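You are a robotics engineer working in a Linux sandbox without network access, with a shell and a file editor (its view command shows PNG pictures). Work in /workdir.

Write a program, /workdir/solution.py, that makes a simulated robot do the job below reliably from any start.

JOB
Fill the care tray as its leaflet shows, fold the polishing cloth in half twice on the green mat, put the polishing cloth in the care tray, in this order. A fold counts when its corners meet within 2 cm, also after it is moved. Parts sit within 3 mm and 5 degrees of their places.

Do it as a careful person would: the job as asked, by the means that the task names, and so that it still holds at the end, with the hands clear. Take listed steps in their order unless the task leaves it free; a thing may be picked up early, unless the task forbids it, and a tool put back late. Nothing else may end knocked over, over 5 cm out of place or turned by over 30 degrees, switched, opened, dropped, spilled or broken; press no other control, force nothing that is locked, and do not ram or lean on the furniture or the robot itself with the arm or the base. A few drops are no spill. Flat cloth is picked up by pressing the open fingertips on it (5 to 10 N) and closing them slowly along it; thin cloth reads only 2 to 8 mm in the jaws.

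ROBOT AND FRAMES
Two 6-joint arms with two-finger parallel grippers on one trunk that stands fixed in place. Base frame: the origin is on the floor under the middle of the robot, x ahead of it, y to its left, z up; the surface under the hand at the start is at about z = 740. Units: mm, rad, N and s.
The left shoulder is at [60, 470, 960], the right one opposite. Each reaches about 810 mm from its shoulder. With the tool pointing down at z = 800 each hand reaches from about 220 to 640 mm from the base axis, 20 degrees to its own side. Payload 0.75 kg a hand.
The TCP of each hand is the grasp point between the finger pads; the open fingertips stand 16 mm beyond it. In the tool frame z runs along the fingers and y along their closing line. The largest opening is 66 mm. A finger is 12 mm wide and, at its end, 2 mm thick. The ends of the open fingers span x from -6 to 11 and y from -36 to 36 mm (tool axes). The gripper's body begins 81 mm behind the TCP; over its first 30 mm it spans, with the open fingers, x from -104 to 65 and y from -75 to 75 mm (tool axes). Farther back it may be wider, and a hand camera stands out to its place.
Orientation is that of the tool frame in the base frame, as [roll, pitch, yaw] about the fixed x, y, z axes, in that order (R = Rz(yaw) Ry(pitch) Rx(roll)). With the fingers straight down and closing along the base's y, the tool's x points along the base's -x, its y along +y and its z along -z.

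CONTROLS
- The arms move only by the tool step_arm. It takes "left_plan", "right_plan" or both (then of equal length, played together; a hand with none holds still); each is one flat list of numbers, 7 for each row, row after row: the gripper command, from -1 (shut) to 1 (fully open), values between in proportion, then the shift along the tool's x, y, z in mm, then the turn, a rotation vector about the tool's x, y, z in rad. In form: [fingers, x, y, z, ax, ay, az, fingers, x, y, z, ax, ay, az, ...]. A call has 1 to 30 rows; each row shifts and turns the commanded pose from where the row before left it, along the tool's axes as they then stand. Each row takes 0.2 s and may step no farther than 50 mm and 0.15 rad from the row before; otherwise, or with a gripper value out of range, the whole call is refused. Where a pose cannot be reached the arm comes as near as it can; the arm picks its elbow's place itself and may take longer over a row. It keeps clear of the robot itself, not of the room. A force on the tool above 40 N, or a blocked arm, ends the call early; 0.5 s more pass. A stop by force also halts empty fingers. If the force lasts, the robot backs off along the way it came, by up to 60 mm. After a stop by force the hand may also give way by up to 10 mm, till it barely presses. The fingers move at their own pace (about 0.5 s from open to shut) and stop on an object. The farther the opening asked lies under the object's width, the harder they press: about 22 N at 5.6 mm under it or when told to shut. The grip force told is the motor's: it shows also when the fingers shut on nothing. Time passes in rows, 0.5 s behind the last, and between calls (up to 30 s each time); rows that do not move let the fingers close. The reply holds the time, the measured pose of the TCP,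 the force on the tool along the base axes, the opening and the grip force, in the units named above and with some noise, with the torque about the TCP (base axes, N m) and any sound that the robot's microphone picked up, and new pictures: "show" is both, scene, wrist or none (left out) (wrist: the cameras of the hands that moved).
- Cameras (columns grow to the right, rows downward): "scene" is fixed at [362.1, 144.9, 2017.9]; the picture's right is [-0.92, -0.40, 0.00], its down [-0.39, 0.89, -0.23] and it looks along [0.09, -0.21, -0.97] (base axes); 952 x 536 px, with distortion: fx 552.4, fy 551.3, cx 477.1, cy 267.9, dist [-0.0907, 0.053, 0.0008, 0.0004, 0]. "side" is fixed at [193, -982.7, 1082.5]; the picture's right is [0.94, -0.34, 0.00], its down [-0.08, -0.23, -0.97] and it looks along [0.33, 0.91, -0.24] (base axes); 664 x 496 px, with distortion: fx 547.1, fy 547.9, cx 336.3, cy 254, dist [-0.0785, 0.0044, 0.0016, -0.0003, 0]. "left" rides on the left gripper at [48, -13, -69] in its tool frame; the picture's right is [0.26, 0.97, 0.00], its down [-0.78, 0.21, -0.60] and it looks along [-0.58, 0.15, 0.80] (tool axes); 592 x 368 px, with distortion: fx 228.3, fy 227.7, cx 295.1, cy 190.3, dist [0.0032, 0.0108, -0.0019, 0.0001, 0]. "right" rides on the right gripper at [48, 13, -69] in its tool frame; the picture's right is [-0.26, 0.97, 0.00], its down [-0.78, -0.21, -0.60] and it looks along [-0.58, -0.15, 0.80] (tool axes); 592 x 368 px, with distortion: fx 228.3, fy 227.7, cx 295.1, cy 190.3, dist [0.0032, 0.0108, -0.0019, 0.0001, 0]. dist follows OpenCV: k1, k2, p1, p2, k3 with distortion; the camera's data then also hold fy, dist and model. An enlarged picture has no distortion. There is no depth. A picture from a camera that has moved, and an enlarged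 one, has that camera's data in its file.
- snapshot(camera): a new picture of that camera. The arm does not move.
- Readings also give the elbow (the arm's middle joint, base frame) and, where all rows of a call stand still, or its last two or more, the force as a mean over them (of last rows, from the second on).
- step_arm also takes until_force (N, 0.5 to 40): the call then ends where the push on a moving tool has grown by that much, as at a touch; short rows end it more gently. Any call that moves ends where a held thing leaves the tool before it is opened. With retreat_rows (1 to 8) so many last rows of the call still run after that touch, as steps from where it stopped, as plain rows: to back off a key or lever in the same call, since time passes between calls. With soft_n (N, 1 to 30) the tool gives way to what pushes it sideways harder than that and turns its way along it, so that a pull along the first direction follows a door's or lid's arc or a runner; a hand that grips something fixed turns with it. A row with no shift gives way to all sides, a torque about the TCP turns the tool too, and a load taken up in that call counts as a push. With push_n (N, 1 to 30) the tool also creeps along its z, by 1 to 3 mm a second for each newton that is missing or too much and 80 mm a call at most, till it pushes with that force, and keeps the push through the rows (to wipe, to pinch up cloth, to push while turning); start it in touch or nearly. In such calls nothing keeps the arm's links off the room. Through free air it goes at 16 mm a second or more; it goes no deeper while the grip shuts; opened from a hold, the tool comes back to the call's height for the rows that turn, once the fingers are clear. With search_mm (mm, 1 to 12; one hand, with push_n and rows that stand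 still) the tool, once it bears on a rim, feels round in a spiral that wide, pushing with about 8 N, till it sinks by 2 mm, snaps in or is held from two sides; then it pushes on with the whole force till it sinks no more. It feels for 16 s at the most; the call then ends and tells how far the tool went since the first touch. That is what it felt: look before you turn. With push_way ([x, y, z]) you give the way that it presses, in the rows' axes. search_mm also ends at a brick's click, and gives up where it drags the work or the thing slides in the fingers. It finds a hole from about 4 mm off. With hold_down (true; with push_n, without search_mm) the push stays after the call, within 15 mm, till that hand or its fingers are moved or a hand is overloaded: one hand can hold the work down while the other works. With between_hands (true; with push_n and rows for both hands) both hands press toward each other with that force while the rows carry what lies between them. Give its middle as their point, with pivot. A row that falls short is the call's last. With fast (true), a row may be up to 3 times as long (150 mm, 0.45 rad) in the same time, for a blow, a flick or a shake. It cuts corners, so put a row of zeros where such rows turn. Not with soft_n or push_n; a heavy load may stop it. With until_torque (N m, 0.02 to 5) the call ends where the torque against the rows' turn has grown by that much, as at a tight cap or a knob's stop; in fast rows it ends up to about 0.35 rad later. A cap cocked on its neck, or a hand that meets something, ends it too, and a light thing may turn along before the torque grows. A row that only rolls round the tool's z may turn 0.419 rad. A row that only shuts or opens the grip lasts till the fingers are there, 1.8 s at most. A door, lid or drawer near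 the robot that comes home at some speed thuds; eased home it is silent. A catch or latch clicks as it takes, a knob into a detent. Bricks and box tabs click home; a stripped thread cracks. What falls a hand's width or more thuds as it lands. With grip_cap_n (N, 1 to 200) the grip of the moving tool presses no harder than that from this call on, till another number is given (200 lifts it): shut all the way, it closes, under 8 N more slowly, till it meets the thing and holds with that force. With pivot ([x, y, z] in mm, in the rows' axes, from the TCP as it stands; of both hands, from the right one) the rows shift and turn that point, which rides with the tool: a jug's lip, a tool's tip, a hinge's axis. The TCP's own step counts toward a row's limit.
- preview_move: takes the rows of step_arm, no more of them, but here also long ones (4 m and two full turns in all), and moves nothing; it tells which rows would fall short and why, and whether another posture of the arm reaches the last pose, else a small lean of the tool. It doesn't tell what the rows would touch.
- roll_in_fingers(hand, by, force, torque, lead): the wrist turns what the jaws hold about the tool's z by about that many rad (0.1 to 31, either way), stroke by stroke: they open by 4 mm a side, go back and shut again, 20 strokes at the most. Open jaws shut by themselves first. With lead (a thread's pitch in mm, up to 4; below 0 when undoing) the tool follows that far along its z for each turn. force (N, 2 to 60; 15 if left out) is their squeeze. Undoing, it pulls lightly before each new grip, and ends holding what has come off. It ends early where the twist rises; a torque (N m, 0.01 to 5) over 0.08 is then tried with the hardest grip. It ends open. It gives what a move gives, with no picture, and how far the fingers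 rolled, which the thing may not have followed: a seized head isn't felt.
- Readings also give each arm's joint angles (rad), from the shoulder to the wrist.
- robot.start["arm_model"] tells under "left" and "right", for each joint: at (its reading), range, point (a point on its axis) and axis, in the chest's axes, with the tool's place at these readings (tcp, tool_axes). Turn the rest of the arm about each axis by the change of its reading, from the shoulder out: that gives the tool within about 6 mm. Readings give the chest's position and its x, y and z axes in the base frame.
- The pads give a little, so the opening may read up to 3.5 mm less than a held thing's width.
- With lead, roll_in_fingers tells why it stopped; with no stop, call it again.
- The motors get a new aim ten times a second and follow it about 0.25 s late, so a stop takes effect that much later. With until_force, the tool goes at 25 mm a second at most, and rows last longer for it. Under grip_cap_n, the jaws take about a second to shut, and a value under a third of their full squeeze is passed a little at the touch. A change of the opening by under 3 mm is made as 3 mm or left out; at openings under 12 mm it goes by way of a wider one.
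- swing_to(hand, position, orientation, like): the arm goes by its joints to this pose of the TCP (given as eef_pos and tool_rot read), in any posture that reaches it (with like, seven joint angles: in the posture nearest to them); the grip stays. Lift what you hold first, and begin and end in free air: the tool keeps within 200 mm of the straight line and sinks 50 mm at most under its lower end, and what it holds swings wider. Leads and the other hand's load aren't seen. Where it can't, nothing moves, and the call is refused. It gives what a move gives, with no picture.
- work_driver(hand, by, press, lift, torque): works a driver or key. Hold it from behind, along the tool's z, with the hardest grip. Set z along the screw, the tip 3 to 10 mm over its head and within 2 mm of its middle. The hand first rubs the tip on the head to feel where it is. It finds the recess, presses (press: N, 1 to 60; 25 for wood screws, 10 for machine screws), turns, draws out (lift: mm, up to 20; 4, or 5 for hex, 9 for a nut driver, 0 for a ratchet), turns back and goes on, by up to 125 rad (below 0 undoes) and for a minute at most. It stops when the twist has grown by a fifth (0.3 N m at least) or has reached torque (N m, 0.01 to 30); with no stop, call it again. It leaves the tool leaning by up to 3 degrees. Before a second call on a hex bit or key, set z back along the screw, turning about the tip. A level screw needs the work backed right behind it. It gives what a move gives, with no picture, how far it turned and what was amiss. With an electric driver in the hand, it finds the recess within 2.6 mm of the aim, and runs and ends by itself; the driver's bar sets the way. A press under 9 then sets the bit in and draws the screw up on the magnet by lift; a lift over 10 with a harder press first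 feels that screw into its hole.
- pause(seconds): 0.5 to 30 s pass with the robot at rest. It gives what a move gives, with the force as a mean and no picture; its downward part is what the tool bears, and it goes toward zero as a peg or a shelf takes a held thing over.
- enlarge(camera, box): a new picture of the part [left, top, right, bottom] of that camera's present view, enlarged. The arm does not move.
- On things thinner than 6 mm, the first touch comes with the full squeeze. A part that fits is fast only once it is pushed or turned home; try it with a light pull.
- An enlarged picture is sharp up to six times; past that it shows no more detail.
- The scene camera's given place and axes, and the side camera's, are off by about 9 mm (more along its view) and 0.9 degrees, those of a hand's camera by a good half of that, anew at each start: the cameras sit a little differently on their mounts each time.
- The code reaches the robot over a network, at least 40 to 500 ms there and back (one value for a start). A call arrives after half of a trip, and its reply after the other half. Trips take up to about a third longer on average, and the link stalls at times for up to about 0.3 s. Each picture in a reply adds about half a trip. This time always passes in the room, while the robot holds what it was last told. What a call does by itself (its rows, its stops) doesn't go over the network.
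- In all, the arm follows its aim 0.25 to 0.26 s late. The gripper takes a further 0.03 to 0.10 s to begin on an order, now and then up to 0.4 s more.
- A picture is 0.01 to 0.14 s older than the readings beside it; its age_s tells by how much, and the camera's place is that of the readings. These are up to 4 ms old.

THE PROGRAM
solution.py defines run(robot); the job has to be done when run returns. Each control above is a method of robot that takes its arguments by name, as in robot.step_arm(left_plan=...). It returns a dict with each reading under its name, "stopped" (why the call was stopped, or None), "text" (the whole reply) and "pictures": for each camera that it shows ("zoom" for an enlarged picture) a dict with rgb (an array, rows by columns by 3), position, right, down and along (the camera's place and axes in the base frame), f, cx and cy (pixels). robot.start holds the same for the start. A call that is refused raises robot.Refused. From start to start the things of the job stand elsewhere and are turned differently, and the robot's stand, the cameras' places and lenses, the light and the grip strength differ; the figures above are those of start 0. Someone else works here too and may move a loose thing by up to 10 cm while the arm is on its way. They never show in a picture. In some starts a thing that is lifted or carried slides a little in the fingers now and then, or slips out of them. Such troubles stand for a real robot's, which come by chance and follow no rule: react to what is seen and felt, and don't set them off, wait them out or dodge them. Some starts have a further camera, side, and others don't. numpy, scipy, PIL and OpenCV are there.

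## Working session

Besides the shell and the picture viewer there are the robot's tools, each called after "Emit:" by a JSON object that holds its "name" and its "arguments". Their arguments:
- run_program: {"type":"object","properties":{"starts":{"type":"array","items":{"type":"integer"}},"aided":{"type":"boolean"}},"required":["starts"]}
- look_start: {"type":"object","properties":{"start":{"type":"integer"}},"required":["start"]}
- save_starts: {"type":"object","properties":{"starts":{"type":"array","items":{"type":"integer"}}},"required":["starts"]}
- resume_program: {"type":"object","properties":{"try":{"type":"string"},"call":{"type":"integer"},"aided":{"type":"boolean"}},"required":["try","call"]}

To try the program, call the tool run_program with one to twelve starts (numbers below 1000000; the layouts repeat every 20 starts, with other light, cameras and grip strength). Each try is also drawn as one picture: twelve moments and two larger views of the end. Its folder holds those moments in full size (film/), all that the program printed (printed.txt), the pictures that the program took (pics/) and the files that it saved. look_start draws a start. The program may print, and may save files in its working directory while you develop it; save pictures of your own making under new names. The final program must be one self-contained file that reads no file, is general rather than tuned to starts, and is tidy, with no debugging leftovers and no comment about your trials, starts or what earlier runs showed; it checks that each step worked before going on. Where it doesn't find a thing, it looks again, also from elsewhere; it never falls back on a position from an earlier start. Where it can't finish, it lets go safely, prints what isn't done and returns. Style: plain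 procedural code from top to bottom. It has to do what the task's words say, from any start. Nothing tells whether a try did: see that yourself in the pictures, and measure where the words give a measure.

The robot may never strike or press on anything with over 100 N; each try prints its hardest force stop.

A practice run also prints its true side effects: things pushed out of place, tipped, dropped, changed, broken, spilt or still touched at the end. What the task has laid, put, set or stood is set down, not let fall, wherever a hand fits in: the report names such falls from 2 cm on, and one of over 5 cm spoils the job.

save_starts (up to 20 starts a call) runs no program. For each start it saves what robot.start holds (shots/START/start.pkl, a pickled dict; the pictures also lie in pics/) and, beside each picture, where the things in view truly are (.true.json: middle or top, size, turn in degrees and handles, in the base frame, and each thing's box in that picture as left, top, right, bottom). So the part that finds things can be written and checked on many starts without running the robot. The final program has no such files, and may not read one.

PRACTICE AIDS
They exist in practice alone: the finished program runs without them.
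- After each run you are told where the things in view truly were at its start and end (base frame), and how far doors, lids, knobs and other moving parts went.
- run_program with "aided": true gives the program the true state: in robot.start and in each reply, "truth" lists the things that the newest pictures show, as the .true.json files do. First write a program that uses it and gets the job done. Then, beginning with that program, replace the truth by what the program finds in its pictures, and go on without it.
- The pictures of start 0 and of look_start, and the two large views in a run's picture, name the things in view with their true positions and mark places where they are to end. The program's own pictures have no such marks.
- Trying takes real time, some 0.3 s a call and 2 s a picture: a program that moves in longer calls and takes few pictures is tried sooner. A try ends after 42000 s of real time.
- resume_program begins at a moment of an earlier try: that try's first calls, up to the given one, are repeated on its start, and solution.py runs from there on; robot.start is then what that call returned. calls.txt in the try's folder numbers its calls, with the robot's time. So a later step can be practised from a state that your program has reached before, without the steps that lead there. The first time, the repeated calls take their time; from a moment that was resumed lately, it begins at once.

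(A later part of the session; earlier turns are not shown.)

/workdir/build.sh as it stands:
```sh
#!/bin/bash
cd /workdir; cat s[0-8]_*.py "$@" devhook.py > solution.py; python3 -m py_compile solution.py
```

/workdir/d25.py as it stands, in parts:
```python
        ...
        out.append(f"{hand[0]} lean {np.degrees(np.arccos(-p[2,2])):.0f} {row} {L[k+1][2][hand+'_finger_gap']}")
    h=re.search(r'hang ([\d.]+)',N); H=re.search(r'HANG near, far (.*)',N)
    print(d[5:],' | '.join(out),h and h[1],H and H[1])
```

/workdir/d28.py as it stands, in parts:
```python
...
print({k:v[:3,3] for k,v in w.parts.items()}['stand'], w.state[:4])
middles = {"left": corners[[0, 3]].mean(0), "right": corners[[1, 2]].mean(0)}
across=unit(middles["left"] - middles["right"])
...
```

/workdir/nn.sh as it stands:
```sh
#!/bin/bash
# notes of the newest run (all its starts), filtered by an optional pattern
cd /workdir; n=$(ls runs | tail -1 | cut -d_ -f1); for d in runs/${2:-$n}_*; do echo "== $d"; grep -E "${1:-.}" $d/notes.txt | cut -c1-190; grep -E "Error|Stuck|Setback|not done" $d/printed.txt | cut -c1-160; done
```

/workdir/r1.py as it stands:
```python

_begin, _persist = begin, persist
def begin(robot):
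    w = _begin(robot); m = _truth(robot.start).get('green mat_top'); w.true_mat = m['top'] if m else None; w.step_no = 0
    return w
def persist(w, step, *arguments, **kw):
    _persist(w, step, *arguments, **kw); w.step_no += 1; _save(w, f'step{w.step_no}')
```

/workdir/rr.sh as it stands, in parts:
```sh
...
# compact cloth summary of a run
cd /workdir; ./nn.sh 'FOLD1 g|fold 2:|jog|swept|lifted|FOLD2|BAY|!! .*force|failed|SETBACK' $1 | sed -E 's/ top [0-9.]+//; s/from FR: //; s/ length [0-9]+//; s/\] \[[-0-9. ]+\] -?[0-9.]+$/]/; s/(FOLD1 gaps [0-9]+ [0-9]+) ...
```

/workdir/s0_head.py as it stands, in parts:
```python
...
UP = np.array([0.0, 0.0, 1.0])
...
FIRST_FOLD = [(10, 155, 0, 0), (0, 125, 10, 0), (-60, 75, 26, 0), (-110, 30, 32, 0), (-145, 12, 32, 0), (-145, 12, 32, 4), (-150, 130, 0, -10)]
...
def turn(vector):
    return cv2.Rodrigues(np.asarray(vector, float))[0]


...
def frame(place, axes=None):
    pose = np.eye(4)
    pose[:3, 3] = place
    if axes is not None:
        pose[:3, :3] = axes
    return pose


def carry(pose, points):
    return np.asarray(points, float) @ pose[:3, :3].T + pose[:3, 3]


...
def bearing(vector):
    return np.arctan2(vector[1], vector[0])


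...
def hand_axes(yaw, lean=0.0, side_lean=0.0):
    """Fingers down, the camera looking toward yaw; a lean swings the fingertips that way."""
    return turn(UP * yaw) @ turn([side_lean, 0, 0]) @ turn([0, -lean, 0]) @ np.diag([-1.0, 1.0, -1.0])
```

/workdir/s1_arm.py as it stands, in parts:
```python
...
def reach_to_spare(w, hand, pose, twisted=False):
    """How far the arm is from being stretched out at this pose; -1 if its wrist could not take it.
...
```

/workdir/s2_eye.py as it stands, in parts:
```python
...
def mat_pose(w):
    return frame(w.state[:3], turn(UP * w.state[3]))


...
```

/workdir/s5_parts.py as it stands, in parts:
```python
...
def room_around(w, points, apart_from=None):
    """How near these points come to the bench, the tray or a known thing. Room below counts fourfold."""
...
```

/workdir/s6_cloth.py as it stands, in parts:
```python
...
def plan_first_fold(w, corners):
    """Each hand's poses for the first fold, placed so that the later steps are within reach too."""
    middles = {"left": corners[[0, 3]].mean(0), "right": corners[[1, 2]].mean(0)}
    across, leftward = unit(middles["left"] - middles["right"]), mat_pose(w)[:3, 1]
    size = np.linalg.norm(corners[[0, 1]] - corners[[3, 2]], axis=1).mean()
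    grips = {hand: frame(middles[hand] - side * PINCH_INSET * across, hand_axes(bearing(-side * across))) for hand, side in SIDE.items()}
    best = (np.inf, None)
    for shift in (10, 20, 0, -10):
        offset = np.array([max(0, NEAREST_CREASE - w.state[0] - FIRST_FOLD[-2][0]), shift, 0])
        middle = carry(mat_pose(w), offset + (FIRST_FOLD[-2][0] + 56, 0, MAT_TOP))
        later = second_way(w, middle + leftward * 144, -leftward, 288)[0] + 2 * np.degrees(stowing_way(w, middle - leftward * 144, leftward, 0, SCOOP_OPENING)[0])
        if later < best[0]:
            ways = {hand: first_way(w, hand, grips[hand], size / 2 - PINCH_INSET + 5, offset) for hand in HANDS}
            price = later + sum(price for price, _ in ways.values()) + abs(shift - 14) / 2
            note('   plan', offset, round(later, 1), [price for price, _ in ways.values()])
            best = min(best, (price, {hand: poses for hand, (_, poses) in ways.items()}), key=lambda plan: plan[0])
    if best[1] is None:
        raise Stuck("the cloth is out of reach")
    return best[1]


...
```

```bash
cd /workdir && cat >> d28.py <<'EOF'
hand,side='left',1
grip=frame(middles[hand] - side * 14 * across, hand_axes(bearing(-side * across)))
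for shift in (0,-10,-20):
  offset=np.array([0,shift,0]); half=142-14+5
  for first,last in ((28,20),(32,20),(32,28),(28,12)):
    poses = [mat_pose(w) @ frame(offset + (x, side * (half - ease), z), turn([0, -np.radians(tilt), 0]) @ hand_axes(-side * np.pi / 2, np.radians(np.interp(x, (-60, 10), (last, first))))) for x, z, tilt, ease in FIRST_FOLD]
    poses = [grip @ frame(0, turn([0, -np.radians(first), 0]))] + poses[:-1] + [poses[-2] @ frame(UP * -35), poses[-1]]
    print(shift,first,last,[round(reach_to_spare(w,hand,p,True)) for p in poses],[round(room_around(w,carry(p,body))) for p in poses])
EOF
python3 d28.py | tail -12
```

```text
0 28 20 [21, 6, 43, 114, 156, 172, 169, 189, 111] [18, 148, 113, 76, 106, 47, 47, 152, 130]
0 32 20 [29, 15, 50, 114, 156, 172, 169, 189, 111] [12, 147, 112, 76, 106, 47, 47, 152, 130]
0 32 28 [29, 15, 52, 132, -1, -1, -1, -1, 134] [12, 147, 112, 74, 104, 38, 38, 143, 130]
0 28 12 [21, 6, 40, 93, 133, 149, 146, 161, 87] [18, 148, 114, 78, 107, 54, 54, 157, 133]
-10 28 20 [21, -1, 36, 106, 147, 164, 160, 180, 103] [18, 148, 113, 76, 106, 47, 47, 152, 130]
-10 32 20 [29, 9, 44, 106, 147, 164, 160, 180, 103] [12, 147, 112, 76, 106, 47, 47, 152, 130]
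-10 32 28 [29, 9, 46, 125, -1, -1, -1, -1, 127] [12, 147, 112, 74, 104, 38, 38, 143, 130]
-10 28 12 [21, -1, 34, 85, 125, 140, 137, 152, 79] [18, 148, 114, 78, 107, 54, 54, 157, 133]
-20 28 20 [21, -1, 30, 99, 139, 155, 151, 171, 96] [18, 148, 113, 81, 106, 47, 47, 152, 130]
-20 32 20 [29, 3, 38, 99, 139, 155, 151, 171, 96] [12, 147, 112, 81, 106, 47, 47, 152, 130]
-20 32 28 [29, 3, 40, 117, -1, -1, -1, -1, 119] [12, 147, 112, 78, 104, 38, 38, 143, 130]
-20 28 12 [21, -1, 27, 77, 116, 131, 128, 143, 72] [18, 148, 114, 84, 107, 54, 54, 157, 133]
```

```bash
cd /workdir && sed -i 's/for shift in (10, 20, 0, -10):/for shift in (10, 20, 0, -10, -20):/; s/offset = np.array(\[max(0, NEAREST_CREASE/offset = np.array([max(-10, NEAREST_CREASE/' s6_cloth.py && python3 - <<'EOF'
s=open('/workdir/d28.py').read()
s=s[:s.index('middles =')]+'''
import time; t=time.time()
for dx,dy in ((0,0),(8,0),(8,-8),(15,0)):
    print(dx,dy); 
    try: plan_first_fold(w,corners+[dx,dy,0])
    except Stuck: print('stuck')
print(time.time()-t)
'''
open('/workdir/d28.py','w').write(s)
EOF
python3 d28.py
```

```text
[548.9 154.6 739.6] [ 516.9 -118.1  740.2   -0. ]
0 0
   plan [-10  20   0] 66.0 [16, 24]
   plan [-10   0   0] 48.0 [16, 24]
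   plan [-10 -10   0] 48.0 [24, 32]
   plan [-10 -20   0] 27.0 [inf, 32]
8 0
   plan [-10  20   0] 66.0 [16, 24]
   plan [-10   0   0] 48.0 [16, 24]
   plan [-10 -10   0] 48.0 [24, 32]
   plan [-10 -20   0] 27.0 [inf, 32]
8 -8
   plan [-10  20   0] 66.0 [24, 24]
   plan [-10   0   0] 48.0 [24, 24]
   plan [-10 -10   0] 48.0 [24, 32]
   plan [-10 -20   0] 27.0 [inf, 32]
15 0
   plan [-10  20   0] 66.0 [24, 24]
   plan [-10   0   0] 48.0 [24, 24]
   plan [-10 -10   0] 48.0 [24, 32]
   plan [-10 -20   0] 27.0 [inf, 32]
16.526146411895752
```

```bash
cd /workdir && ./build.sh r1.py; du -sh runs/081_start145/*| sort -h | tail -4
```

```text
26M	runs/081_start145/ckpt_step8.pkl
26M	runs/081_start145/ckpt_step9.pkl
50M	runs/081_start145/pics
51M	runs/081_start145/log.pkl
```

Emit:
{"name": "run_program", "arguments": {"starts": [160,161,163,164,167,168,170,171,172,173,175,179], "aided": true}}

```text
start 160: the program ran to its end; ended at 286 s after 121 calls; force stops 0; side effects: none; picture: runs/082_start160/film.png
truly, at the start (base frame, mm): polish tin middle [408.0, 77.0, 759.0], turned 51.0 degrees; oil bottle middle [417.0, 250.0, 784.0], turned 156.0 degrees; wax brush middle [477.0, 109.0, 781.0], turned 90.0 degrees; beech touch up pen middle [550.0, 120.0, 792.0], turned -90.0 degrees; white touch up pen middle [550.0, 200.0, 792.0], turned -90.0 degrees; beech filler stick middle [453.0, 163.0, 770.0], turned -42.0 degrees; white filler stick middle [630.0, 123.0, 770.0], turned 21.0 degrees; polishing cloth middle [532.0, -113.0, 744.0], its own corners [[380.0, 14.0, 743.0], [397.0, -263.0, 743.0], [683.0, -231.0, 743.0], [668.0, 24.0, 743.0]], 94% lying open; green mat top [520.0, -115.0, 742.0], turned -90.0 degrees; care tray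 top [576.0, -420.0, 744.0], turned -90.0 degrees; care tray middle [520.0, -420.0, 755.0], turned -90.0 degrees; small drawer box middle [620.0, 480.0, 762.0], turned -90.0 degrees
truly, at the end (base frame, mm): polish tin middle [408.0, 77.0, 759.0], turned 51.0 degrees; oil bottle middle [417.0, 250.0, 784.0], turned 156.0 degrees; wax brush middle [477.0, 109.0, 781.0], turned 90.0 degrees; beech touch up pen middle [550.0, 120.0, 792.0], turned -90.0 degrees; white touch up pen middle [550.0, 200.0, 792.0], turned -90.0 degrees; beech filler stick middle [453.0, 163.0, 770.0], turned -42.0 degrees; white filler stick middle [630.0, 123.0, 770.0], turned 21.0 degrees; polishing cloth middle [532.0, -113.0, 744.0], its own corners [[380.0, 14.0, 743.0], [397.0, -263.0, 743.0], [683.0, -231.0, 743.0], [668.0, 24.0, 743.0]], 94% lying open; green mat top [520.0, -115.0, 742.0], turned -90.0 degrees; care tray top [576.0, -420.0, 744.0], turned -90.0 degrees; riser side middle [415.0, -730.0, 780.0], turned 90.0 degrees; riser divider middle [485.0, -730.0, 780.0], turned 90.0 degrees; care tray middle [520.0, -420.0, 755.0], turned -90.0 degrees; riser side middle [555.0, -730.0, 780.0], turned 90.0 degrees
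Trying again: the polish tin is not where it was.
Trying again: the polish tin is not where it was.
Trying again: the polish tin is not where it was.
Stopped: the polish tin was not found. Not done: putting the polish tin in the tray, putting the wax brush in the tray, putting the oil bottle in the tray, putting the beech pen in the tray, putting the white pen in the tray, putting the beech stick in the tray, putting the white stick in the tray, folding the cloth once, folding it a second time, putting it in the tray.
cpu 50.4

start 161: the program ran to its end; ended at 854 s after 436 calls; force stops 1, the hardest at 40 N; side effects: none; picture: runs/082_start161/film.png
truly, at the start (base frame, mm): polish tin middle [390.0, 226.0, 758.0], turned -56.0 degrees; oil bottle middle [627.0, 172.0, 784.0], turned 140.0 degrees; wax brush middle [643.0, 236.0, 781.0], turned -105.0 degrees; beech touch up pen middle [500.0, 170.0, 792.0], turned -90.0 degrees; white touch up pen middle [500.0, 250.0, 792.0], turned -90.0 degrees; beech filler stick middle [301.0, 187.0, 770.0], turned 121.0 degrees; white filler stick middle [412.0, 150.0, 770.0], turned -106.0 degrees; polishing cloth middle [482.0, -29.0, 744.0], its own corners [[330.0, 98.0, 743.0], [348.0, -179.0, 743.0], [633.0, -147.0, 743.0], [618.0, 108.0, 743.0]], 94% lying open; green mat top [470.0, -65.0, 742.0], turned -90.0 degrees; care tray top [526.0, -370.0, 744.0], turned -90.0 degrees; small drawer box middle [570.0, 530.0, 762.0], turned -90.0 degrees; care tray middle [470.0, -370.0, 755.0], turned -90.0 degrees
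truly, at the end (base frame, mm): polish tin middle [348.0, -305.0, 764.0], turned -109.0 degrees; oil bottle middle [395.0, -350.0, 790.0], turned 68.0 degrees; wax brush middle [332.0, -365.0, 787.0], turned 167.0 degrees; beech touch up pen middle [399.0, -405.0, 794.0], turned -128.0 degrees; white touch up pen middle [400.0, -451.0, 794.0], turned -128.0 degrees; beech filler stick middle [345.0, -406.0, 776.0], turned 90.0 degrees; white filler stick middle [345.0, -450.0, 776.0], turned -92.0 degrees; polishing cloth middle [527.0, -350.0, 753.0], its own corners [[625.0, -271.0, 771.0], [579.0, -432.0, 745.0], [582.0, -446.0, 746.0], [580.0, -439.0, 752.0]], 32% lying open; green mat top [470.0, -65.0, 742.0], turned -90.0 degrees; care tray top [526.0, -370.0, 744.0], turned -90.0 degrees; riser side middle [365.0, -680.0, 780.0], turned 90.0 degrees; riser divider middle [435.0, -680.0, 780.0], turned 90.0 degrees; riser side middle [505.0, -680.0, 780.0], turned 90.0 degrees; care tray middle [470.0, -370.0, 755.0], turned -90.0 degrees; small drawer box middle [570.0, 530.0, 762.0], turned -90.0 degrees
Trying again: the white stick did not go into its hole.
The parts and the folded cloth are in the tray.
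cpu 33.7

start 163: the program ran to its end; ended at 694 s after 328 calls; force stops 0; side effects: none; picture: runs/082_start163/film.png
truly, at the start (base frame, mm): polish tin middle [368.0, 330.0, 758.0], turned -145.0 degrees; oil bottle middle [591.0, 291.0, 784.0], turned 178.0 degrees; wax brush middle [396.0, 414.0, 781.0], turned 82.0 degrees; beech touch up pen middle [500.0, 270.0, 792.0], turned -90.0 degrees; white touch up pen middle [500.0, 350.0, 792.0], turned -90.0 degrees; beech filler stick middle [426.0, 256.0, 770.0], turned -60.0 degrees; white filler stick middle [314.0, 255.0, 770.0], turned 44.0 degrees; polishing cloth middle [479.0, 44.0, 744.0], its own corners [[339.0, 185.0, 743.0], [331.0, -93.0, 743.0], [618.0, -88.0, 743.0], [627.0, 168.0, 743.0]], 94% lying open; green mat top [470.0, 35.0, 742.0], turned -90.0 degrees; care tray top [526.0, -270.0, 744.0], turned -90.0 degrees; care tray middle [470.0, -270.0, 755.0], turned -90.0 degrees; small drawer box middle [570.0, 630.0, 762.0], turned -90.0 degrees
truly, at the end (base frame, mm): polish tin middle [347.0, -204.0, 764.0], turned 173.0 degrees; oil bottle middle [396.0, -249.0, 790.0], turned 121.0 degrees; wax brush middle [332.0, -265.0, 787.0], turned -12.0 degrees; beech touch up pen middle [400.0, -306.0, 794.0], turned -142.0 degrees; white touch up pen middle [400.0, -349.0, 794.0], turned -147.0 degrees; beech filler stick middle [344.0, -306.0, 776.0], turned -90.0 degrees; white filler stick middle [345.0, -350.0, 776.0], turned 88.0 degrees; polishing cloth middle [521.0, -270.0, 749.0], its own corners [[588.0, -329.0, 754.0], [585.0, -333.0, 745.0], [584.0, -330.0, 747.0], [589.0, -340.0, 747.0]], 25% lying open; green mat top [470.0, 35.0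, 742.0], turned -90.0 degrees; care tray top [526.0, -270.0, 744.0], turned -90.0 degrees; riser side middle [365.0, -580.0, 780.0], turned 90.0 degrees; riser divider middle [435.0, -580.0, 780.0], turned 90.0 degrees; riser side middle [505.0, -580.0, 780.0], turned 90.0 degrees; small drawer box middle [570.0, 630.0, 762.0], turned -90.0 degrees; care tray middle [470.0, -270.0, 755.0], turned -90.0 degrees
The parts and the folded cloth are in the tray.
cpu 26.1

start 164: the program ran to its end; ended at 472 s after 219 calls; force stops 0; side effects: none; picture: runs/082_start164/film.png
truly, at the start (base frame, mm): polish tin middle [411.0, 280.0, 758.0], turned -16.0 degrees; oil bottle middle [305.0, 204.0, 784.0], turned 141.0 degrees; wax brush middle [626.0, 303.0, 781.0], turned -102.0 degrees; beech touch up pen middle [500.0, 220.0, 792.0], turned -90.0 degrees; white touch up pen middle [500.0, 300.0, 792.0], turned -90.0 degrees; beech filler stick middle [534.0, 290.0, 770.0], turned -53.0 degrees; white filler stick middle [345.0, 358.0, 770.0], turned 68.0 degrees; polishing cloth middle [478.0, -18.0, 744.0], its own corners [[334.0, 118.0, 743.0], [335.0, -160.0, 743.0], [621.0, -145.0, 743.0], [622.0, 111.0, 743.0]], 94% lying open; green mat top [470.0, -15.0, 742.0], turned -90.0 degrees; care tray top [526.0, -320.0, 744.0], turned -90.0 degrees; small drawer box middle [570.0, 580.0, 762.0], turned -90.0 degrees; care tray middle [470.0, -320.0, 755.0], turned -90.0 degrees
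truly, at the end (base frame, mm): polish tin middle [349.0, -254.0, 764.0], turned -50.0 degrees; oil bottle middle [396.0, -300.0, 790.0], turned 108.0 degrees; wax brush middle [333.0, -317.0, 787.0], turned 178.0 degrees; beech touch up pen middle [328.0, 0.0, 751.0], turned -89.0 degrees; white touch up pen middle [500.0, 300.0, 792.0], turned -90.0 degrees; beech filler stick middle [534.0, 290.0, 770.0], turned -53.0 degrees; white filler stick middle [345.0, 358.0, 770.0], turned 68.0 degrees; polishing cloth middle [478.0, -18.0, 744.0], its own corners [[334.0, 118.0, 743.0], [335.0, -160.0, 743.0], [621.0, -145.0, 743.0], [622.0, 111.0, 743.0]], 94% lying open; green mat top [470.0, -15.0, 742.0], turned -90.0 degrees; care tray top [526.0, -320.0, 744.0], turned -90.0 degrees; riser side middle [365.0, -630.0, 780.0], turned 90.0 degrees; riser divider middle [435.0, -630.0, 780.0], turned 90.0 degrees; riser side middle [505.0, -630.0, 780.0], turned 90.0 degrees; small drawer box middle [570.0, 580.0, 762.0], turned -90.0 degrees; care tray middle [470.0, -320.0, 755.0], turned -90.0 degrees
Trying again: the beech pen is not where it was.
Trying again: a pose was out of reach.
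Trying again: a pose was out of reach.
Trying again: a pose was out of reach.
Trying again: a pose was out of reach.
Trying again: a pose was out of reach.
Trying again: a pose was out of reach.
Trying again: a pose was out of reach.
Stopped: a step failed 8 times. Not done: putting the beech pen in the tray, putting the white pen in the tray, putting the beech stick in the tray, putting the white stick in the tray, folding the cloth once, folding it a second time, putting it in the tray.
cpu 20.8

start 167: the program ran to its end; ended at 704 s after 329 calls; force stops 0; side effects: none; picture: runs/082_start167/film.png
truly, at the start (base frame, mm): polish tin middle [297.0, 352.0, 758.0], turned -122.0 degrees; oil bottle middle [494.0, 353.0, 784.0], turned -66.0 degrees; wax brush middle [674.0, 273.0, 781.0], turned -173.0 degrees; beech touch up pen middle [450.0, 270.0, 792.0], turned -90.0 degrees; white touch up pen middle [450.0, 350.0, 792.0], turned -90.0 degrees; beech filler stick middle [375.0, 408.0, 770.0], turned 78.0 degrees; white filler stick middle [296.0, 229.0, 770.0], turned 102.0 degrees; polishing cloth middle [425.0, 51.0, 744.0], its own corners [[266.0, 169.0, 743.0], [299.0, -107.0, 743.0], [582.0, -59.0, 743.0], [553.0, 196.0, 743.0]], 94% lying open; green mat top [420.0, 35.0, 742.0], turned -90.0 degrees; care tray top [476.0, -270.0, 744.0], turned -90.0 degrees; care tray middle [420.0, -270.0, 755.0], turned -90.0 degrees; small drawer box middle [520.0, 630.0, 762.0], turned -90.0 degrees
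truly, at the end (base frame, mm): polish tin middle [297.0, -203.0, 764.0], turned 161.0 degrees; oil bottle middle [345.0, -250.0, 790.0], turned -142.0 degrees; wax brush middle [282.0, -266.0, 787.0], turned 111.0 degrees; beech touch up pen middle [351.0, -306.0, 794.0], turned -124.0 degrees; white touch up pen middle [349.0, -350.0, 794.0], turned -146.0 degrees; beech filler stick middle [295.0, -306.0, 776.0], turned 90.0 degrees; white filler stick middle [295.0, -350.0, 776.0], turned 90.0 degrees; polishing cloth middle [467.0, -269.0, 749.0], its own corners [[529.0, -335.0, 753.0], [535.0, -333.0, 745.0], [538.0, -331.0, 746.0], [525.0, -340.0, 749.0]], 26% lying open; green mat top [420.0, 35.0, 742.0], turned -90.0 degrees; care tray top [476.0, -270.0, 744.0], turned -90.0 degrees; riser side middle [315.0, -580.0, 780.0], turned 90.0 degrees; riser divider middle [385.0, -580.0, 780.0], turned 90.0 degrees; riser side middle [455.0, -580.0, 780.0], turned 90.0 degrees; small drawer box middle [520.0, 630.0, 762.0], turned -90.0 degrees; care tray middle [420.0, -270.0, 755.0], turned -90.0 degrees; riser back middle [615.0, -660.0, 780.0], turned -90.0 degrees
The parts and the folded cloth are in the tray.
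cpu 25.9

start 168: the program ran to its end; ended at 967 s after 413 calls; force stops 0; side effects: none; picture: runs/082_start168/film.png
truly, at the start (base frame, mm): polish tin middle [384.0, 371.0, 758.0], turned 94.0 degrees; oil bottle middle [541.0, 319.0, 784.0], turned -16.0 degrees; wax brush middle [461.0, 475.0, 781.0], turned 172.0 degrees; beech touch up pen middle [500.0, 320.0, 792.0], turned -90.0 degrees; white touch up pen middle [500.0, 400.0, 792.0], turned -90.0 degrees; beech filler stick middle [667.0, 292.0, 770.0], turned 77.0 degrees; white filler stick middle [645.0, 460.0, 770.0], turned -85.0 degrees; polishing cloth middle [481.0, 89.0, 744.0], its own corners [[327.0, 214.0, 743.0], [349.0, -63.0, 743.0], [634.0, -27.0, 743.0], [615.0, 228.0, 743.0]], 94% lying open; green mat top [470.0, 85.0, 742.0], turned -90.0 degrees; care tray top [526.0, -220.0, 744.0], turned -90.0 degrees; care tray middle [470.0, -220.0, 755.0], turned -90.0 degrees
truly, at the end (base frame, mm): polish tin middle [346.0, -154.0, 764.0], turned 25.0 degrees; oil bottle middle [396.0, -201.0, 790.0], turned -85.0 degrees; wax brush middle [331.0, -216.0, 787.0], turned 67.0 degrees; beech touch up pen middle [400.0, -256.0, 794.0], turned 146.0 degrees; white touch up pen middle [398.0, -300.0, 794.0], turned 130.0 degrees; beech filler stick middle [344.0, -256.0, 776.0], turned 91.0 degrees; white filler stick middle [345.0, -301.0, 776.0], turned -90.0 degrees; polishing cloth middle [518.0, -218.0, 749.0], its own corners [[590.0, -285.0, 752.0], [576.0, -281.0, 745.0], [587.0, -279.0, 747.0], [587.0, -293.0, 749.0]], 27% lying open; green mat top [470.0, 85.0, 742.0], turned -90.0 degrees; care tray top [525.0, -220.0, 744.0], turned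 -90.0 degrees; riser side middle [365.0, -530.0, 780.0], turned 90.0 degrees; riser divider middle [435.0, -530.0, 780.0], turned 90.0 degrees; riser side middle [505.0, -530.0, 780.0], turned 90.0 degrees; small drawer box middle [570.0, 680.0, 762.0], turned -90.0 degrees
Trying again: the beech pen is not where it was.
Trying again: the beech pen had to be turned round.
Trying again: the white pen is not where it was.
Trying again: the white pen had to be turned round.
The parts and the folded cloth are in the tray.
cpu 32.7

start 170: the program ran to its end; ended at 645 s after 330 calls; force stops 0; side effects: none; picture: runs/082_start170/film.png
truly, at the start (base frame, mm): polish tin middle [328.0, 381.0, 758.0], turned -175.0 degrees; oil bottle middle [584.0, 407.0, 784.0], turned 144.0 degrees; wax brush middle [694.0, 265.0, 781.0], turned 14.0 degrees; beech touch up pen middle [500.0, 270.0, 792.0], turned -90.0 degrees; white touch up pen middle [500.0, 350.0, 792.0], turned -90.0 degrees; beech filler stick middle [383.0, 291.0, 770.0], turned -90.0 degrees; white filler stick middle [324.0, 458.0, 770.0], turned 32.0 degrees; polishing cloth middle [482.0, 60.0, 744.0], its own corners [[338.0, 197.0, 743.0], [339.0, -81.0, 743.0], [625.0, -67.0, 743.0], [626.0, 189.0, 743.0]], 95% lying open; green mat top [470.0, 35.0, 742.0], turned -90.0 degrees; care tray top [526.0, -270.0, 744.0], turned -90.0 degrees; care tray middle [470.0, -270.0, 755.0], turned -90.0 degrees; small drawer box middle [570.0, 630.0, 762.0], turned -90.0 degrees
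truly, at the end (base frame, mm): polish tin middle [347.0, -203.0, 764.0], turned 83.0 degrees; oil bottle middle [396.0, -249.0, 790.0], turned 56.0 degrees; wax brush middle [331.0, -267.0, 787.0], turned -87.0 degrees; beech touch up pen middle [399.0, -305.0, 794.0], turned -122.0 degrees; white touch up pen middle [399.0, -350.0, 794.0], turned -162.0 degrees; beech filler stick middle [344.0, -307.0, 776.0], turned -89.0 degrees; white filler stick middle [345.0, -350.0, 776.0], turned -90.0 degrees; polishing cloth middle [523.0, -270.0, 750.0], its own corners [[576.0, -326.0, 770.0], [577.0, -322.0, 746.0], [583.0, -342.0, 745.0], [582.0, -341.0, 766.0]], 26% lying open; green mat top [470.0, 35.0, 742.0], turned -90.0 degrees; care tray top [526.0, -270.0, 744.0], turned -90.0 degrees; riser side middle [365.0, -580.0, 780.0], turned 90.0 degrees; riser divider middle [435.0, -580.0, 780.0], turned 90.0 degrees; riser side middle [505.0, -580.0, 780.0], turned 90.0 degrees; small drawer box middle [570.0, 630.0, 762.0], turned -90.0 degrees; care tray middle [470.0, -270.0, 755.0], turned -90.0 degrees
The parts and the folded cloth are in the tray.
cpu 30.3

start 171: the program ran to its end; ended at 702 s after 344 calls; force stops 0; side effects: none; picture: runs/082_start171/film.png
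truly, at the start (base frame, mm): polish tin middle [316.0, 386.0, 758.0], turned 70.0 degrees; oil bottle middle [511.0, 368.0, 784.0], turned 174.0 degrees; wax brush middle [648.0, 268.0, 781.0], turned -154.0 degrees; beech touch up pen middle [500.0, 220.0, 792.0], turned -90.0 degrees; white touch up pen middle [500.0, 300.0, 792.0], turned -90.0 degrees; beech filler stick middle [367.0, 216.0, 770.0], turned 123.0 degrees; white filler stick middle [295.0, 227.0, 770.0], turned -24.0 degrees; polishing cloth middle [469.0, -30.0, 744.0], its own corners [[320.0, 100.0, 743.0], [332.0, -177.0, 743.0], [617.0, -151.0, 743.0], [608.0, 104.0, 743.0]], 94% lying open; green mat top [470.0, -15.0, 742.0], turned -90.0 degrees; care tray top [526.0, -320.0, 744.0], turned -90.0 degrees; care tray middle [470.0, -320.0, 755.0], turned -90.0 degrees
truly, at the end (base frame, mm): polish tin middle [347.0, -254.0, 764.0], turned 71.0 degrees; oil bottle middle [395.0, -301.0, 790.0], turned 118.0 degrees; wax brush middle [332.0, -316.0, 787.0], turned 110.0 degrees; beech touch up pen middle [400.0, -355.0, 794.0], turned -128.0 degrees; white touch up pen middle [400.0, -401.0, 794.0], turned -147.0 degrees; beech filler stick middle [344.0, -357.0, 776.0], turned 90.0 degrees; white filler stick middle [345.0, -400.0, 776.0], turned -91.0 degrees; polishing cloth middle [528.0, -324.0, 753.0], its own corners [[583.0, -390.0, 752.0], [560.0, -390.0, 745.0], [587.0, -389.0, 745.0], [581.0, -408.0, 750.0]], 25% lying open; green mat top [470.0, -15.0, 742.0], turned -90.0 degrees; care tray top [526.0, -320.0, 744.0], turned -90.0 degrees; riser side middle [365.0, -630.0, 780.0], turned 90.0 degrees; riser divider middle [435.0, -630.0, 780.0], turned 90.0 degrees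; riser side middle [505.0, -630.0, 780.0], turned 90.0 degrees; care tray middle [470.0, -320.0, 755.0], turned -90.0 degrees; small drawer box middle [570.0, 580.0, 762.0], turned -90.0 degrees
Trying again: the polish tin slipped out of the left hand.
The parts and the folded cloth are in the tray.
cpu 27.1

start 172: the program ran to its end; ended at 279 s after 131 calls; force stops 0; side effects: none; picture: runs/082_start172/film.png
truly, at the start (base frame, mm): polish tin middle [421.0, 244.0, 758.0], turned 155.0 degrees; oil bottle middle [331.0, 229.0, 784.0], turned -67.0 degrees; wax brush middle [479.0, 377.0, 781.0], turned -111.0 degrees; beech touch up pen middle [500.0, 220.0, 792.0], turned -90.0 degrees; white touch up pen middle [500.0, 300.0, 792.0], turned -90.0 degrees; beech filler stick middle [665.0, 277.0, 770.0], turned -81.0 degrees; white filler stick middle [698.0, 192.0, 770.0], turned -148.0 degrees; polishing cloth middle [475.0, -19.0, 744.0], its own corners [[323.0, 108.0, 743.0], [340.0, -169.0, 743.0], [626.0, -137.0, 743.0], [611.0, 118.0, 743.0]], 94% lying open; green mat top [470.0, -15.0, 742.0], turned -90.0 degrees; care tray top [526.0, -320.0, 744.0], turned -90.0 degrees; care tray middle [470.0, -320.0, 755.0], turned -90.0 degrees
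truly, at the end (base frame, mm): polish tin middle [354.0, -260.0, 764.0], turned 98.0 degrees; oil bottle middle [331.0, 229.0, 784.0], turned -67.0 degrees; wax brush middle [479.0, 377.0, 781.0], turned -111.0 degrees; beech touch up pen middle [500.0, 220.0, 792.0], turned -90.0 degrees; white touch up pen middle [500.0, 300.0, 792.0], turned -90.0 degrees; beech filler stick middle [665.0, 277.0, 770.0], turned -81.0 degrees; white filler stick middle [698.0, 192.0, 770.0], turned -148.0 degrees; polishing cloth middle [475.0, -19.0, 744.0], its own corners [[323.0, 108.0, 743.0], [340.0, -169.0, 743.0], [626.0, -137.0, 743.0], [611.0, 118.0, 743.0]], 94% lying open; green mat top [470.0, -15.0, 742.0], turned -90.0 degrees; care tray top [531.0, -325.0, 744.0], turned -90.0 degrees; riser side middle [365.0, -630.0, 780.0], turned 90.0 degrees; riser divider middle [435.0, -630.0, 780.0], turned 90.0 degrees; riser side middle [505.0, -630.0, 780.0], turned 90.0 degrees; care tray middle [475.0, -325.0, 755.0], turned -90.0 degrees; small drawer box middle [570.0, 580.0, 762.0], turned -90.0 degrees
Trying again: the polish tin slipped out of the right hand.
Trying again: the polish tin is not where it was.
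Trying again: the polish tin is not where it was.
Trying again: the polish tin is not where it was.
Trying again: the polish tin is not where it was.
Stopped: the polish tin was not found. Not done: putting the polish tin in the tray, putting the wax brush in the tray, putting the oil bottle in the tray, putting the beech pen in the tray, putting the white pen in the tray, putting the beech stick in the tray, putting the white stick in the tray, folding the cloth once, folding it a second time, putting it in the tray.
cpu 31.2

start 173: the program ran to its end; ended at 680 s after 322 calls; force stops 0; side effects: none; picture: runs/082_start173/film.png
truly, at the start (base frame, mm): polish tin middle [644.0, 268.0, 758.0], turned -165.0 degrees; oil bottle middle [691.0, 182.0, 784.0], turned -3.0 degrees; wax brush middle [467.0, 283.0, 781.0], turned -112.0 degrees; beech touch up pen middle [550.0, 220.0, 792.0], turned -90.0 degrees; white touch up pen middle [550.0, 300.0, 792.0], turned -90.0 degrees; beech filler stick middle [400.0, 352.0, 770.0], turned -49.0 degrees; white filler stick middle [613.0, 350.0, 770.0], turned -53.0 degrees; polishing cloth middle [528.0, -30.0, 744.0], its own corners [[375.0, 96.0, 743.0], [394.0, -181.0, 743.0], [679.0, -148.0, 743.0], [664.0, 108.0, 743.0]], 94% lying open; green mat top [520.0, -15.0, 742.0], turned -90.0 degrees; care tray top [576.0, -320.0, 744.0], turned -90.0 degrees; care tray middle [520.0, -320.0, 755.0], turned -90.0 degrees; small drawer box middle [620.0, 580.0, 762.0], turned -90.0 degrees
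truly, at the end (base frame, mm): polish tin middle [398.0, -254.0, 764.0], turned -150.0 degrees; oil bottle middle [445.0, -301.0, 790.0], turned -22.0 degrees; wax brush middle [381.0, -315.0, 787.0], turned -169.0 degrees; beech touch up pen middle [450.0, -356.0, 794.0], turned -101.0 degrees; white touch up pen middle [450.0, -401.0, 794.0], turned -116.0 degrees; beech filler stick middle [394.0, -357.0, 776.0], turned -90.0 degrees; white filler stick middle [394.0, -400.0, 776.0], turned -90.0 degrees; polishing cloth middle [566.0, -316.0, 749.0], its own corners [[630.0, -383.0, 755.0], [629.0, -378.0, 745.0], [634.0, -376.0, 745.0], [635.0, -388.0, 749.0]], 26% lying open; green mat top [520.0, -15.0, 742.0], turned -90.0 degrees; care tray top [576.0, -320.0, 744.0], turned -90.0 degrees; riser side middle [415.0, -630.0, 780.0], turned 90.0 degrees; riser divider middle [485.0, -630.0, 780.0], turned 90.0 degrees; riser side middle [555.0, -630.0, 780.0], turned 90.0 degrees; care tray middle [520.0, -320.0, 755.0], turned -90.0 degrees; small drawer box middle [620.0, 580.0, 762.0], turned -90.0 degrees
The parts and the folded cloth are in the tray.
cpu 26.2

start 175: the program ran to its end; ended at 731 s after 337 calls; force stops 0; side effects: none; picture: runs/082_start175/film.png
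truly, at the start (base frame, mm): polish tin middle [390.0, 294.0, 758.0], turned 108.0 degrees; oil bottle middle [647.0, 421.0, 784.0], turned -108.0 degrees; wax brush middle [400.0, 411.0, 781.0], turned 1.0 degrees; beech touch up pen middle [550.0, 270.0, 792.0], turned -90.0 degrees; white touch up pen middle [550.0, 350.0, 792.0], turned -90.0 degrees; beech filler stick middle [559.0, 443.0, 770.0], turned -35.0 degrees; white filler stick middle [465.0, 431.0, 770.0], turned -3.0 degrees; polishing cloth middle [518.0, 74.0, 744.0], its own corners [[364.0, 198.0, 743.0], [387.0, -79.0, 743.0], [671.0, -41.0, 743.0], [651.0, 214.0, 743.0]], 94% lying open; green mat top [520.0, 35.0, 742.0], turned -90.0 degrees; care tray top [576.0, -270.0, 744.0], turned -90.0 degrees; care tray middle [520.0, -270.0, 755.0], turned -90.0 degrees
truly, at the end (base frame, mm): polish tin middle [398.0, -205.0, 764.0], turned 96.0 degrees; oil bottle middle [446.0, -251.0, 790.0], turned 172.0 degrees; wax brush middle [385.0, -265.0, 787.0], turned -93.0 degrees; beech touch up pen middle [451.0, -304.0, 794.0], turned -123.0 degrees; white touch up pen middle [451.0, -350.0, 794.0], turned -110.0 degrees; beech filler stick middle [396.0, -305.0, 776.0], turned -89.0 degrees; white filler stick middle [396.0, -350.0, 776.0], turned -89.0 degrees; polishing cloth middle [577.0, -270.0, 752.0], its own corners [[639.0, -340.0, 750.0], [629.0, -336.0, 745.0], [632.0, -346.0, 746.0], [638.0, -345.0, 749.0]], 25% lying open; green mat top [520.0, 35.0, 742.0], turned -90.0 degrees; care tray top [577.0, -270.0, 744.0], turned -90.0 degrees; riser side middle [415.0, -580.0, 780.0], turned 90.0 degrees; riser divider middle [485.0, -580.0, 780.0], turned 90.0 degrees; riser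 side middle [555.0, -580.0, 780.0], turned 90.0 degrees; small drawer box middle [620.0, 630.0, 762.0], turned -90.0 degrees
The parts and the folded cloth are in the tray.
cpu 25.1

start 179: the program ran to its end; ended at 680 s after 324 calls; force stops 0; side effects: none; picture: runs/082_start179/film.png
truly, at the start (base frame, mm): polish tin middle [300.0, 336.0, 758.0], turned -161.0 degrees; oil bottle middle [398.0, 210.0, 784.0], turned 29.0 degrees; wax brush middle [608.0, 234.0, 781.0], turned -42.0 degrees; beech touch up pen middle [500.0, 220.0, 792.0], turned -90.0 degrees; white touch up pen middle [500.0, 300.0, 792.0], turned -90.0 degrees; beech filler stick middle [388.0, 344.0, 770.0], turned -55.0 degrees; white filler stick middle [283.0, 258.0, 770.0], turned 85.0 degrees; polishing cloth middle [479.0, -24.0, 744.0], its own corners [[330.0, 107.0, 743.0], [341.0, -171.0, 743.0], [627.0, -146.0, 743.0], [619.0, 110.0, 743.0]], 95% lying open; green mat top [470.0, -15.0, 742.0], turned -90.0 degrees; care tray top [526.0, -320.0, 744.0], turned -90.0 degrees; care tray middle [470.0, -320.0, 755.0], turned -90.0 degrees
truly, at the end (base frame, mm): polish tin middle [347.0, -255.0, 764.0], turned 180.0 degrees; oil bottle middle [395.0, -301.0, 790.0], turned -20.0 degrees; wax brush middle [332.0, -318.0, 787.0], turned -113.0 degrees; beech touch up pen middle [399.0, -355.0, 794.0], turned -136.0 degrees; white touch up pen middle [399.0, -401.0, 794.0], turned -152.0 degrees; beech filler stick middle [345.0, -357.0, 776.0], turned -89.0 degrees; white filler stick middle [344.0, -401.0, 776.0], turned 89.0 degrees; polishing cloth middle [522.0, -314.0, 751.0], its own corners [[595.0, -371.0, 750.0], [590.0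, -345.0, 745.0], [596.0, -363.0, 745.0], [598.0, -380.0, 746.0]], 26% lying open; green mat top [470.0, -15.0, 742.0], turned -90.0 degrees; care tray top [526.0, -320.0, 744.0], turned -90.0 degrees; riser side middle [365.0, -630.0, 780.0], turned 90.0 degrees; riser divider middle [435.0, -630.0, 780.0], turned 90.0 degrees; riser side middle [505.0, -630.0, 780.0], turned 90.0 degrees; care tray middle [470.0, -320.0, 755.0], turned -90.0 degrees; small drawer box middle [570.0, 580.0, 762.0], turned -90.0 degrees
The parts and the folded cloth are in the tray.
cpu 25.5
```

```bash
cd /workdir
./nn.sh 'HANG|FOLD|BAY|fold 2|lifted|shut [0-9]' | sed -E 's/ top [0-9.]+//; s/from FR: //; s/HANG near, far//; s/ length [0-9]+//; s/(FOLD1 gaps [0-9]+ [0-9]+).*/\1/; s/(shut [0-9.]+) [0-9]+/\1/' | grep -vE 'Trying|Stopped'| tr '\n' ' ' | sed -E 's/== runs\/082_start/\n/g; s/  +/ /g; s/, /,/g'
```

```text
160 
161 shut 2.3 shut 2.6 [134,132,134,133] FOLD1 gaps 2 3 fold 2: left lean 0 tilt 18 pull 90 shut 9.1 lifted 9.1 20 FOLD1 gaps 4 4 FOLD2 worst 161 NR [-2,-2,-1] NL [28,156,-2] FL [-9,8,5] shut 4.2 lifted 3.4 21 BAY worst 182 NR [-3,14,-1] NL [43,175,25] FL [-2,7,6] 
163 shut 2.3 shut 2.3 [131,130,135,132] FOLD1 gaps 3 4 fold 2: left lean 0 tilt 0 pull 60 shut 6.5 lifted 3.4 8 FOLD1 gaps 9 6 FOLD2 worst 20 NR [0,-6,-2] NL [-13,8,3] FL [-3,-7,3] shut 4.6 lifted 3.8 30 BAY worst 13 NR [1,-3,-2] NL [4,1,7] FL [5,-10,0] 
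164 
167 shut 2.2 shut 2.2 [133,133,135,133] FOLD1 gaps 3 2 fold 2: left lean 0 tilt 6 pull 30 shut 6.5 lifted 3.4 33 FOLD1 gaps 3 4 FOLD2 worst 25 NR [0,-3,-2] NL [-20,3,12] FL [-19,-9,5] shut 3.7 lifted 3.7 33 BAY worst 16 NR [-3,-2,-1] NL [-9,-4,7] FL [-13,-9,3] 
168 shut 2.3 shut 2.1 [134,132,133,132] FOLD1 gaps 3 2 fold 2: left lean 0 tilt 0 pull 30 shut 4.7 lifted 4.2 33 FOLD1 gaps 11 11 FOLD2 worst 17 NR [-6,-9,-1] NL [-6,1,8] FL [-8,-14,6] shut 3.9 lifted 3.9 21 BAY worst 17 NR [-11,-2,-2] NL [3,-6,5] FL [0,-14,2] 
170 shut 2.4 shut 2.3 [133,132,134,133] FOLD1 gaps 2 2 fold 2: left lean 0 tilt 0 pull 60 shut 4.8 lifted 3.4 21 FOLD1 gaps 10 5 FOLD2 worst 24 NR [0,-5,-2] NL [-17,7,9] FL [-9,-7,8] shut 3.9 lifted 3.9 21 BAY worst 30 NR [-6,20,1] NL [-7,16,25] FL [-1,1,21] 
171 shut 2.0 shut 2.3 [131,129,114,128] FOLD1 gaps 8 24 fold 2: left lean 0 tilt 6 pull 90 shut 3.3 lifted 3.3 26 FOLD1 gaps 13 27 FOLD2 worst 27 NR [-24,-13,1] NL [-14,4,13] FL [-6,-19,8] shut 3.6 lifted 3.6 33 BAY worst 28 NR [-27,-1,0] NL [-4,-1,7] FL [-6,-19,5] 
172 
173 shut 2.0 shut 2.0 [134,132,134,132] FOLD1 gaps 2 3 fold 2: left lean 0 tilt 18 pull 90 shut 3.1 lifted 3.1 32 FOLD1 gaps 11 6 FOLD2 worst 20 NR [0,-5,-2] NL [-15,0,10] FL [-2,-12,7] shut 3.7 lifted 3.7 22 BAY worst 13 NR [-5,-2,0] NL [-4,-7,10] FL [1,-12,4] 
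175 shut 2.4 shut 2.2 [133,130,134,132] FOLD1 gaps 2 2 fold 2: left lean 0 tilt 6 pull 90 shut 5.1 lifted 4.9 27 FOLD1 gaps 2 2 FOLD2 worst 13 NR [-1,-2,-2] NL [-6,2,9] FL [-5,-4,4] shut 3.6 lifted 3.6 27 BAY worst 13 NR [-3,10,-1] NL [7,6,4] FL [6,1,3] 
179 shut 2.2 shut 2.4 [132,131,134,132] FOLD1 gaps 6 3 fold 2: left lean 0 tilt 6 pull 90 shut 3.9 lifted 3.8 33 FOLD1 gaps 5 4 FOLD2 worst 19 NR [-1,-4,-2] NL [-8,6,12] FL [-4,-10,5] shut 3.6 lifted 3.6 33 BAY worst 36 NR [-6,18,0] NL [-1,-8,5] FL [2,-17,1] 
```

```bash
cd /workdir && cut -c1-170 runs/082_start160/notes.txt | head -40; echo; grep -v "seen\|hunt" runs/082_start172/notes.txt | cut -c1-170 | head -30; grep hunt runs/082_start172/notes.txt | head -4
```

```text
checkpoint step1 after call 48
   tray [-0.13  0.09  0.05]
   seen stand 0.73 
   seen polish tin 0.74 
   seen wax brush 0.68 
   seen oil bottle 0.78 
   seen beech pen 0.69 
   seen white pen 0.85 
   seen beech stick 0.78 
   seen white stick 0.75 
polish tin left moved [-2.78  1.8  -0.04] 0.29 lean 20.0 yaw -36.0 spare 149 room 19.5
SETBACK the polish tin is not where it was 54
   tray [ 0.08  0.08 -0.01]
   seen polish tin 0.44 [-0.09 -0.05 -0.  ]
   seen wax brush 0.69 [-0.47 -0.25 -0.01]
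   seen oil bottle 0.82 [-0.25 -0.13 -0.  ]
   seen beech pen 0.65 [-0.06 -0.07  0.01]
   seen white pen 0.82 [-0.32 -0.2  -0.  ]
   seen beech stick 0.8 [-0.13 -0.07 -0.  ]
   seen white stick 0.73 [-0.14 -0.1   0.  ]
polish tin left moved [-2.07  1.64  0.13] 0.25 lean 20.0 yaw -38.0 spare 150 room 17.7
SETBACK the polish tin is not where it was 61
   tray [-0.01  0.06  0.03]
   seen polish tin 0.27 [ 0.02 -0.09  0.  ]
   seen wax brush 0.68 [-0.07 -0.04 -0.  ]
   seen oil bottle 0.81 [ 0.01  0.01 -0.  ]
   seen beech pen 0.63 [ 0.05 -0.11  0.01]
   seen white pen 0.81 [ 0.   -0.16 -0.  ]
   seen beech stick 0.8 [-0.05 -0.06 -0.  ]
   seen white stick 0.75 [-0.09 -0.12  0.  ]
   hunt polish tin [407.28  73.84 742.1 ] 0.48 [  1.     0.03   0.   343.91  32.97 763.48]
   hunt polish tin [429.91  21.77 738.49] 0.43 [  1.     0.01   0.   343.37  33.12 763.48]
   hunt polish tin [432.16 301.76 738.49] 0.19 [ -0.17  -0.99  -0.   520.84 377.99 763.49]
   hunt polish tin [709.9   19.52 738.49] 0.37 [  0.02   1.    -0.   654.08  18.38 763.49]
   hunt polish tin [ 427.66 -258.22  738.49] 0.38 [   1.      0.      0.    342.12 -167.42  763.48]
   hunt polish tin [712.15 299.51 738.49] 0.27 [  0.     0.     1.   882.33 408.15 738.5 ]
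   hunt polish tin [ 707.65 -260.47  738.49] 0.37 [   0.99    0.11    0.    525.75 -273.49  767.08]
   hunt polish tin [ 425.42 -538.21  738.49] 0.25 [  -1.      0.03   -0.    502.77 -482.87  785.49]
   hunt polish tin [ 705.41 -540.46  738.49] 0.24 [  -0.7     0.71   -0.    852.22 -664.86  763.48]
   hunt left polish tin [343.91  32.97 763.48] 0.47 [  0.02  -1.    -0.   362.84  62.04 763.48]

checkpoint step1 after call 50
   tray [-0.09  0.01  0.04]
polish tin left moved [ 1.56 -0.1  -0.6 ] 0.73 lean 12.0 yaw -28.0 spare 213 room 14.1
   miss [ 0.16 -0.4   0.24]
   shut l: p[431.2 239.2 762. ] F[-0.8 -0.1  3.3] gap 49.8 32.9
   hold [-0.11  0.15 -0.17] tilt [ 0.16  0.2  -0.03] 0.78
   down True [-1.77  1.29 -1.76] [ 0.68  0.15 -0.  ] l: p[385.   -3.4 764.2] F[-2.2  2.6  3.3] gap 49.4 31.9
polish tin right moved [ 0.11  0.9  -1.47] 0.74 lean 12.0 yaw 60.0 spare 80 room 110.8
   miss [-1.24 -3.32 -1.96]
   shut r: p[387.4  -1.2 766.2] F[-0.7 -1.3  4.5] gap 49.4 32.3
   hold [ 0.29  0.52 -0.61] tilt [-0.88  0.76  0.19] 0.83
   holes True [-0.73  0.69  0.92]
SETBACK the polish tin slipped out of the right hand 75
   tray [ 1.04 -5.29  0.14]
polish tin right moved [0.56 4.1  1.04] 0.38 lean 12.0 yaw 56.0 spare 283 room 6.6
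SETBACK the polish tin is not where it was 82
   tray [ 5.16 -0.05  0.03]
polish tin right moved [-2.69  6.31  0.54] 0.31 lean 12.0 yaw -230.0 spare 236 room 5.8
SETBACK the polish tin is not where it was 89
   tray [-0.05 -0.04  0.02]
polish tin right moved [-0.49 -0.28 -0.03] 0.29 lean 12.0 yaw 29.0 spare 285 room 16.1
SETBACK the polish tin is not where it was 97
   tray [-0.03  0.07  0.  ]
polish tin right moved [-0.34 -0.06 -0.46] 0.35 lean 12.0 yaw 31.0 spare 285 room 16.1
SETBACK the polish tin is not where it was 104
   tray [-0.04 -0.04 -0.  ]
checkpoint step2 after call 131
   hunt polish tin [ 360.31 -265.7   739.27] 0.83 [  -0.      0.      1.    357.5  -263.49  761.21]
   hunt polish tin [ 357.36 -263.3   761.2 ] 0.41 [   1.     -0.01    0.    299.75 -172.41  767.8 ]
   hunt polish tin [ 386.06 -159.3   739.2 ] 0.39 [   1.      0.03   -0.    300.81 -173.61  764.21]
   hunt polish tin [ 384.31 -439.29  739.2 ] 0.26 [  -1.      0.02   -0.    471.4  -397.74  768.2 ]
```

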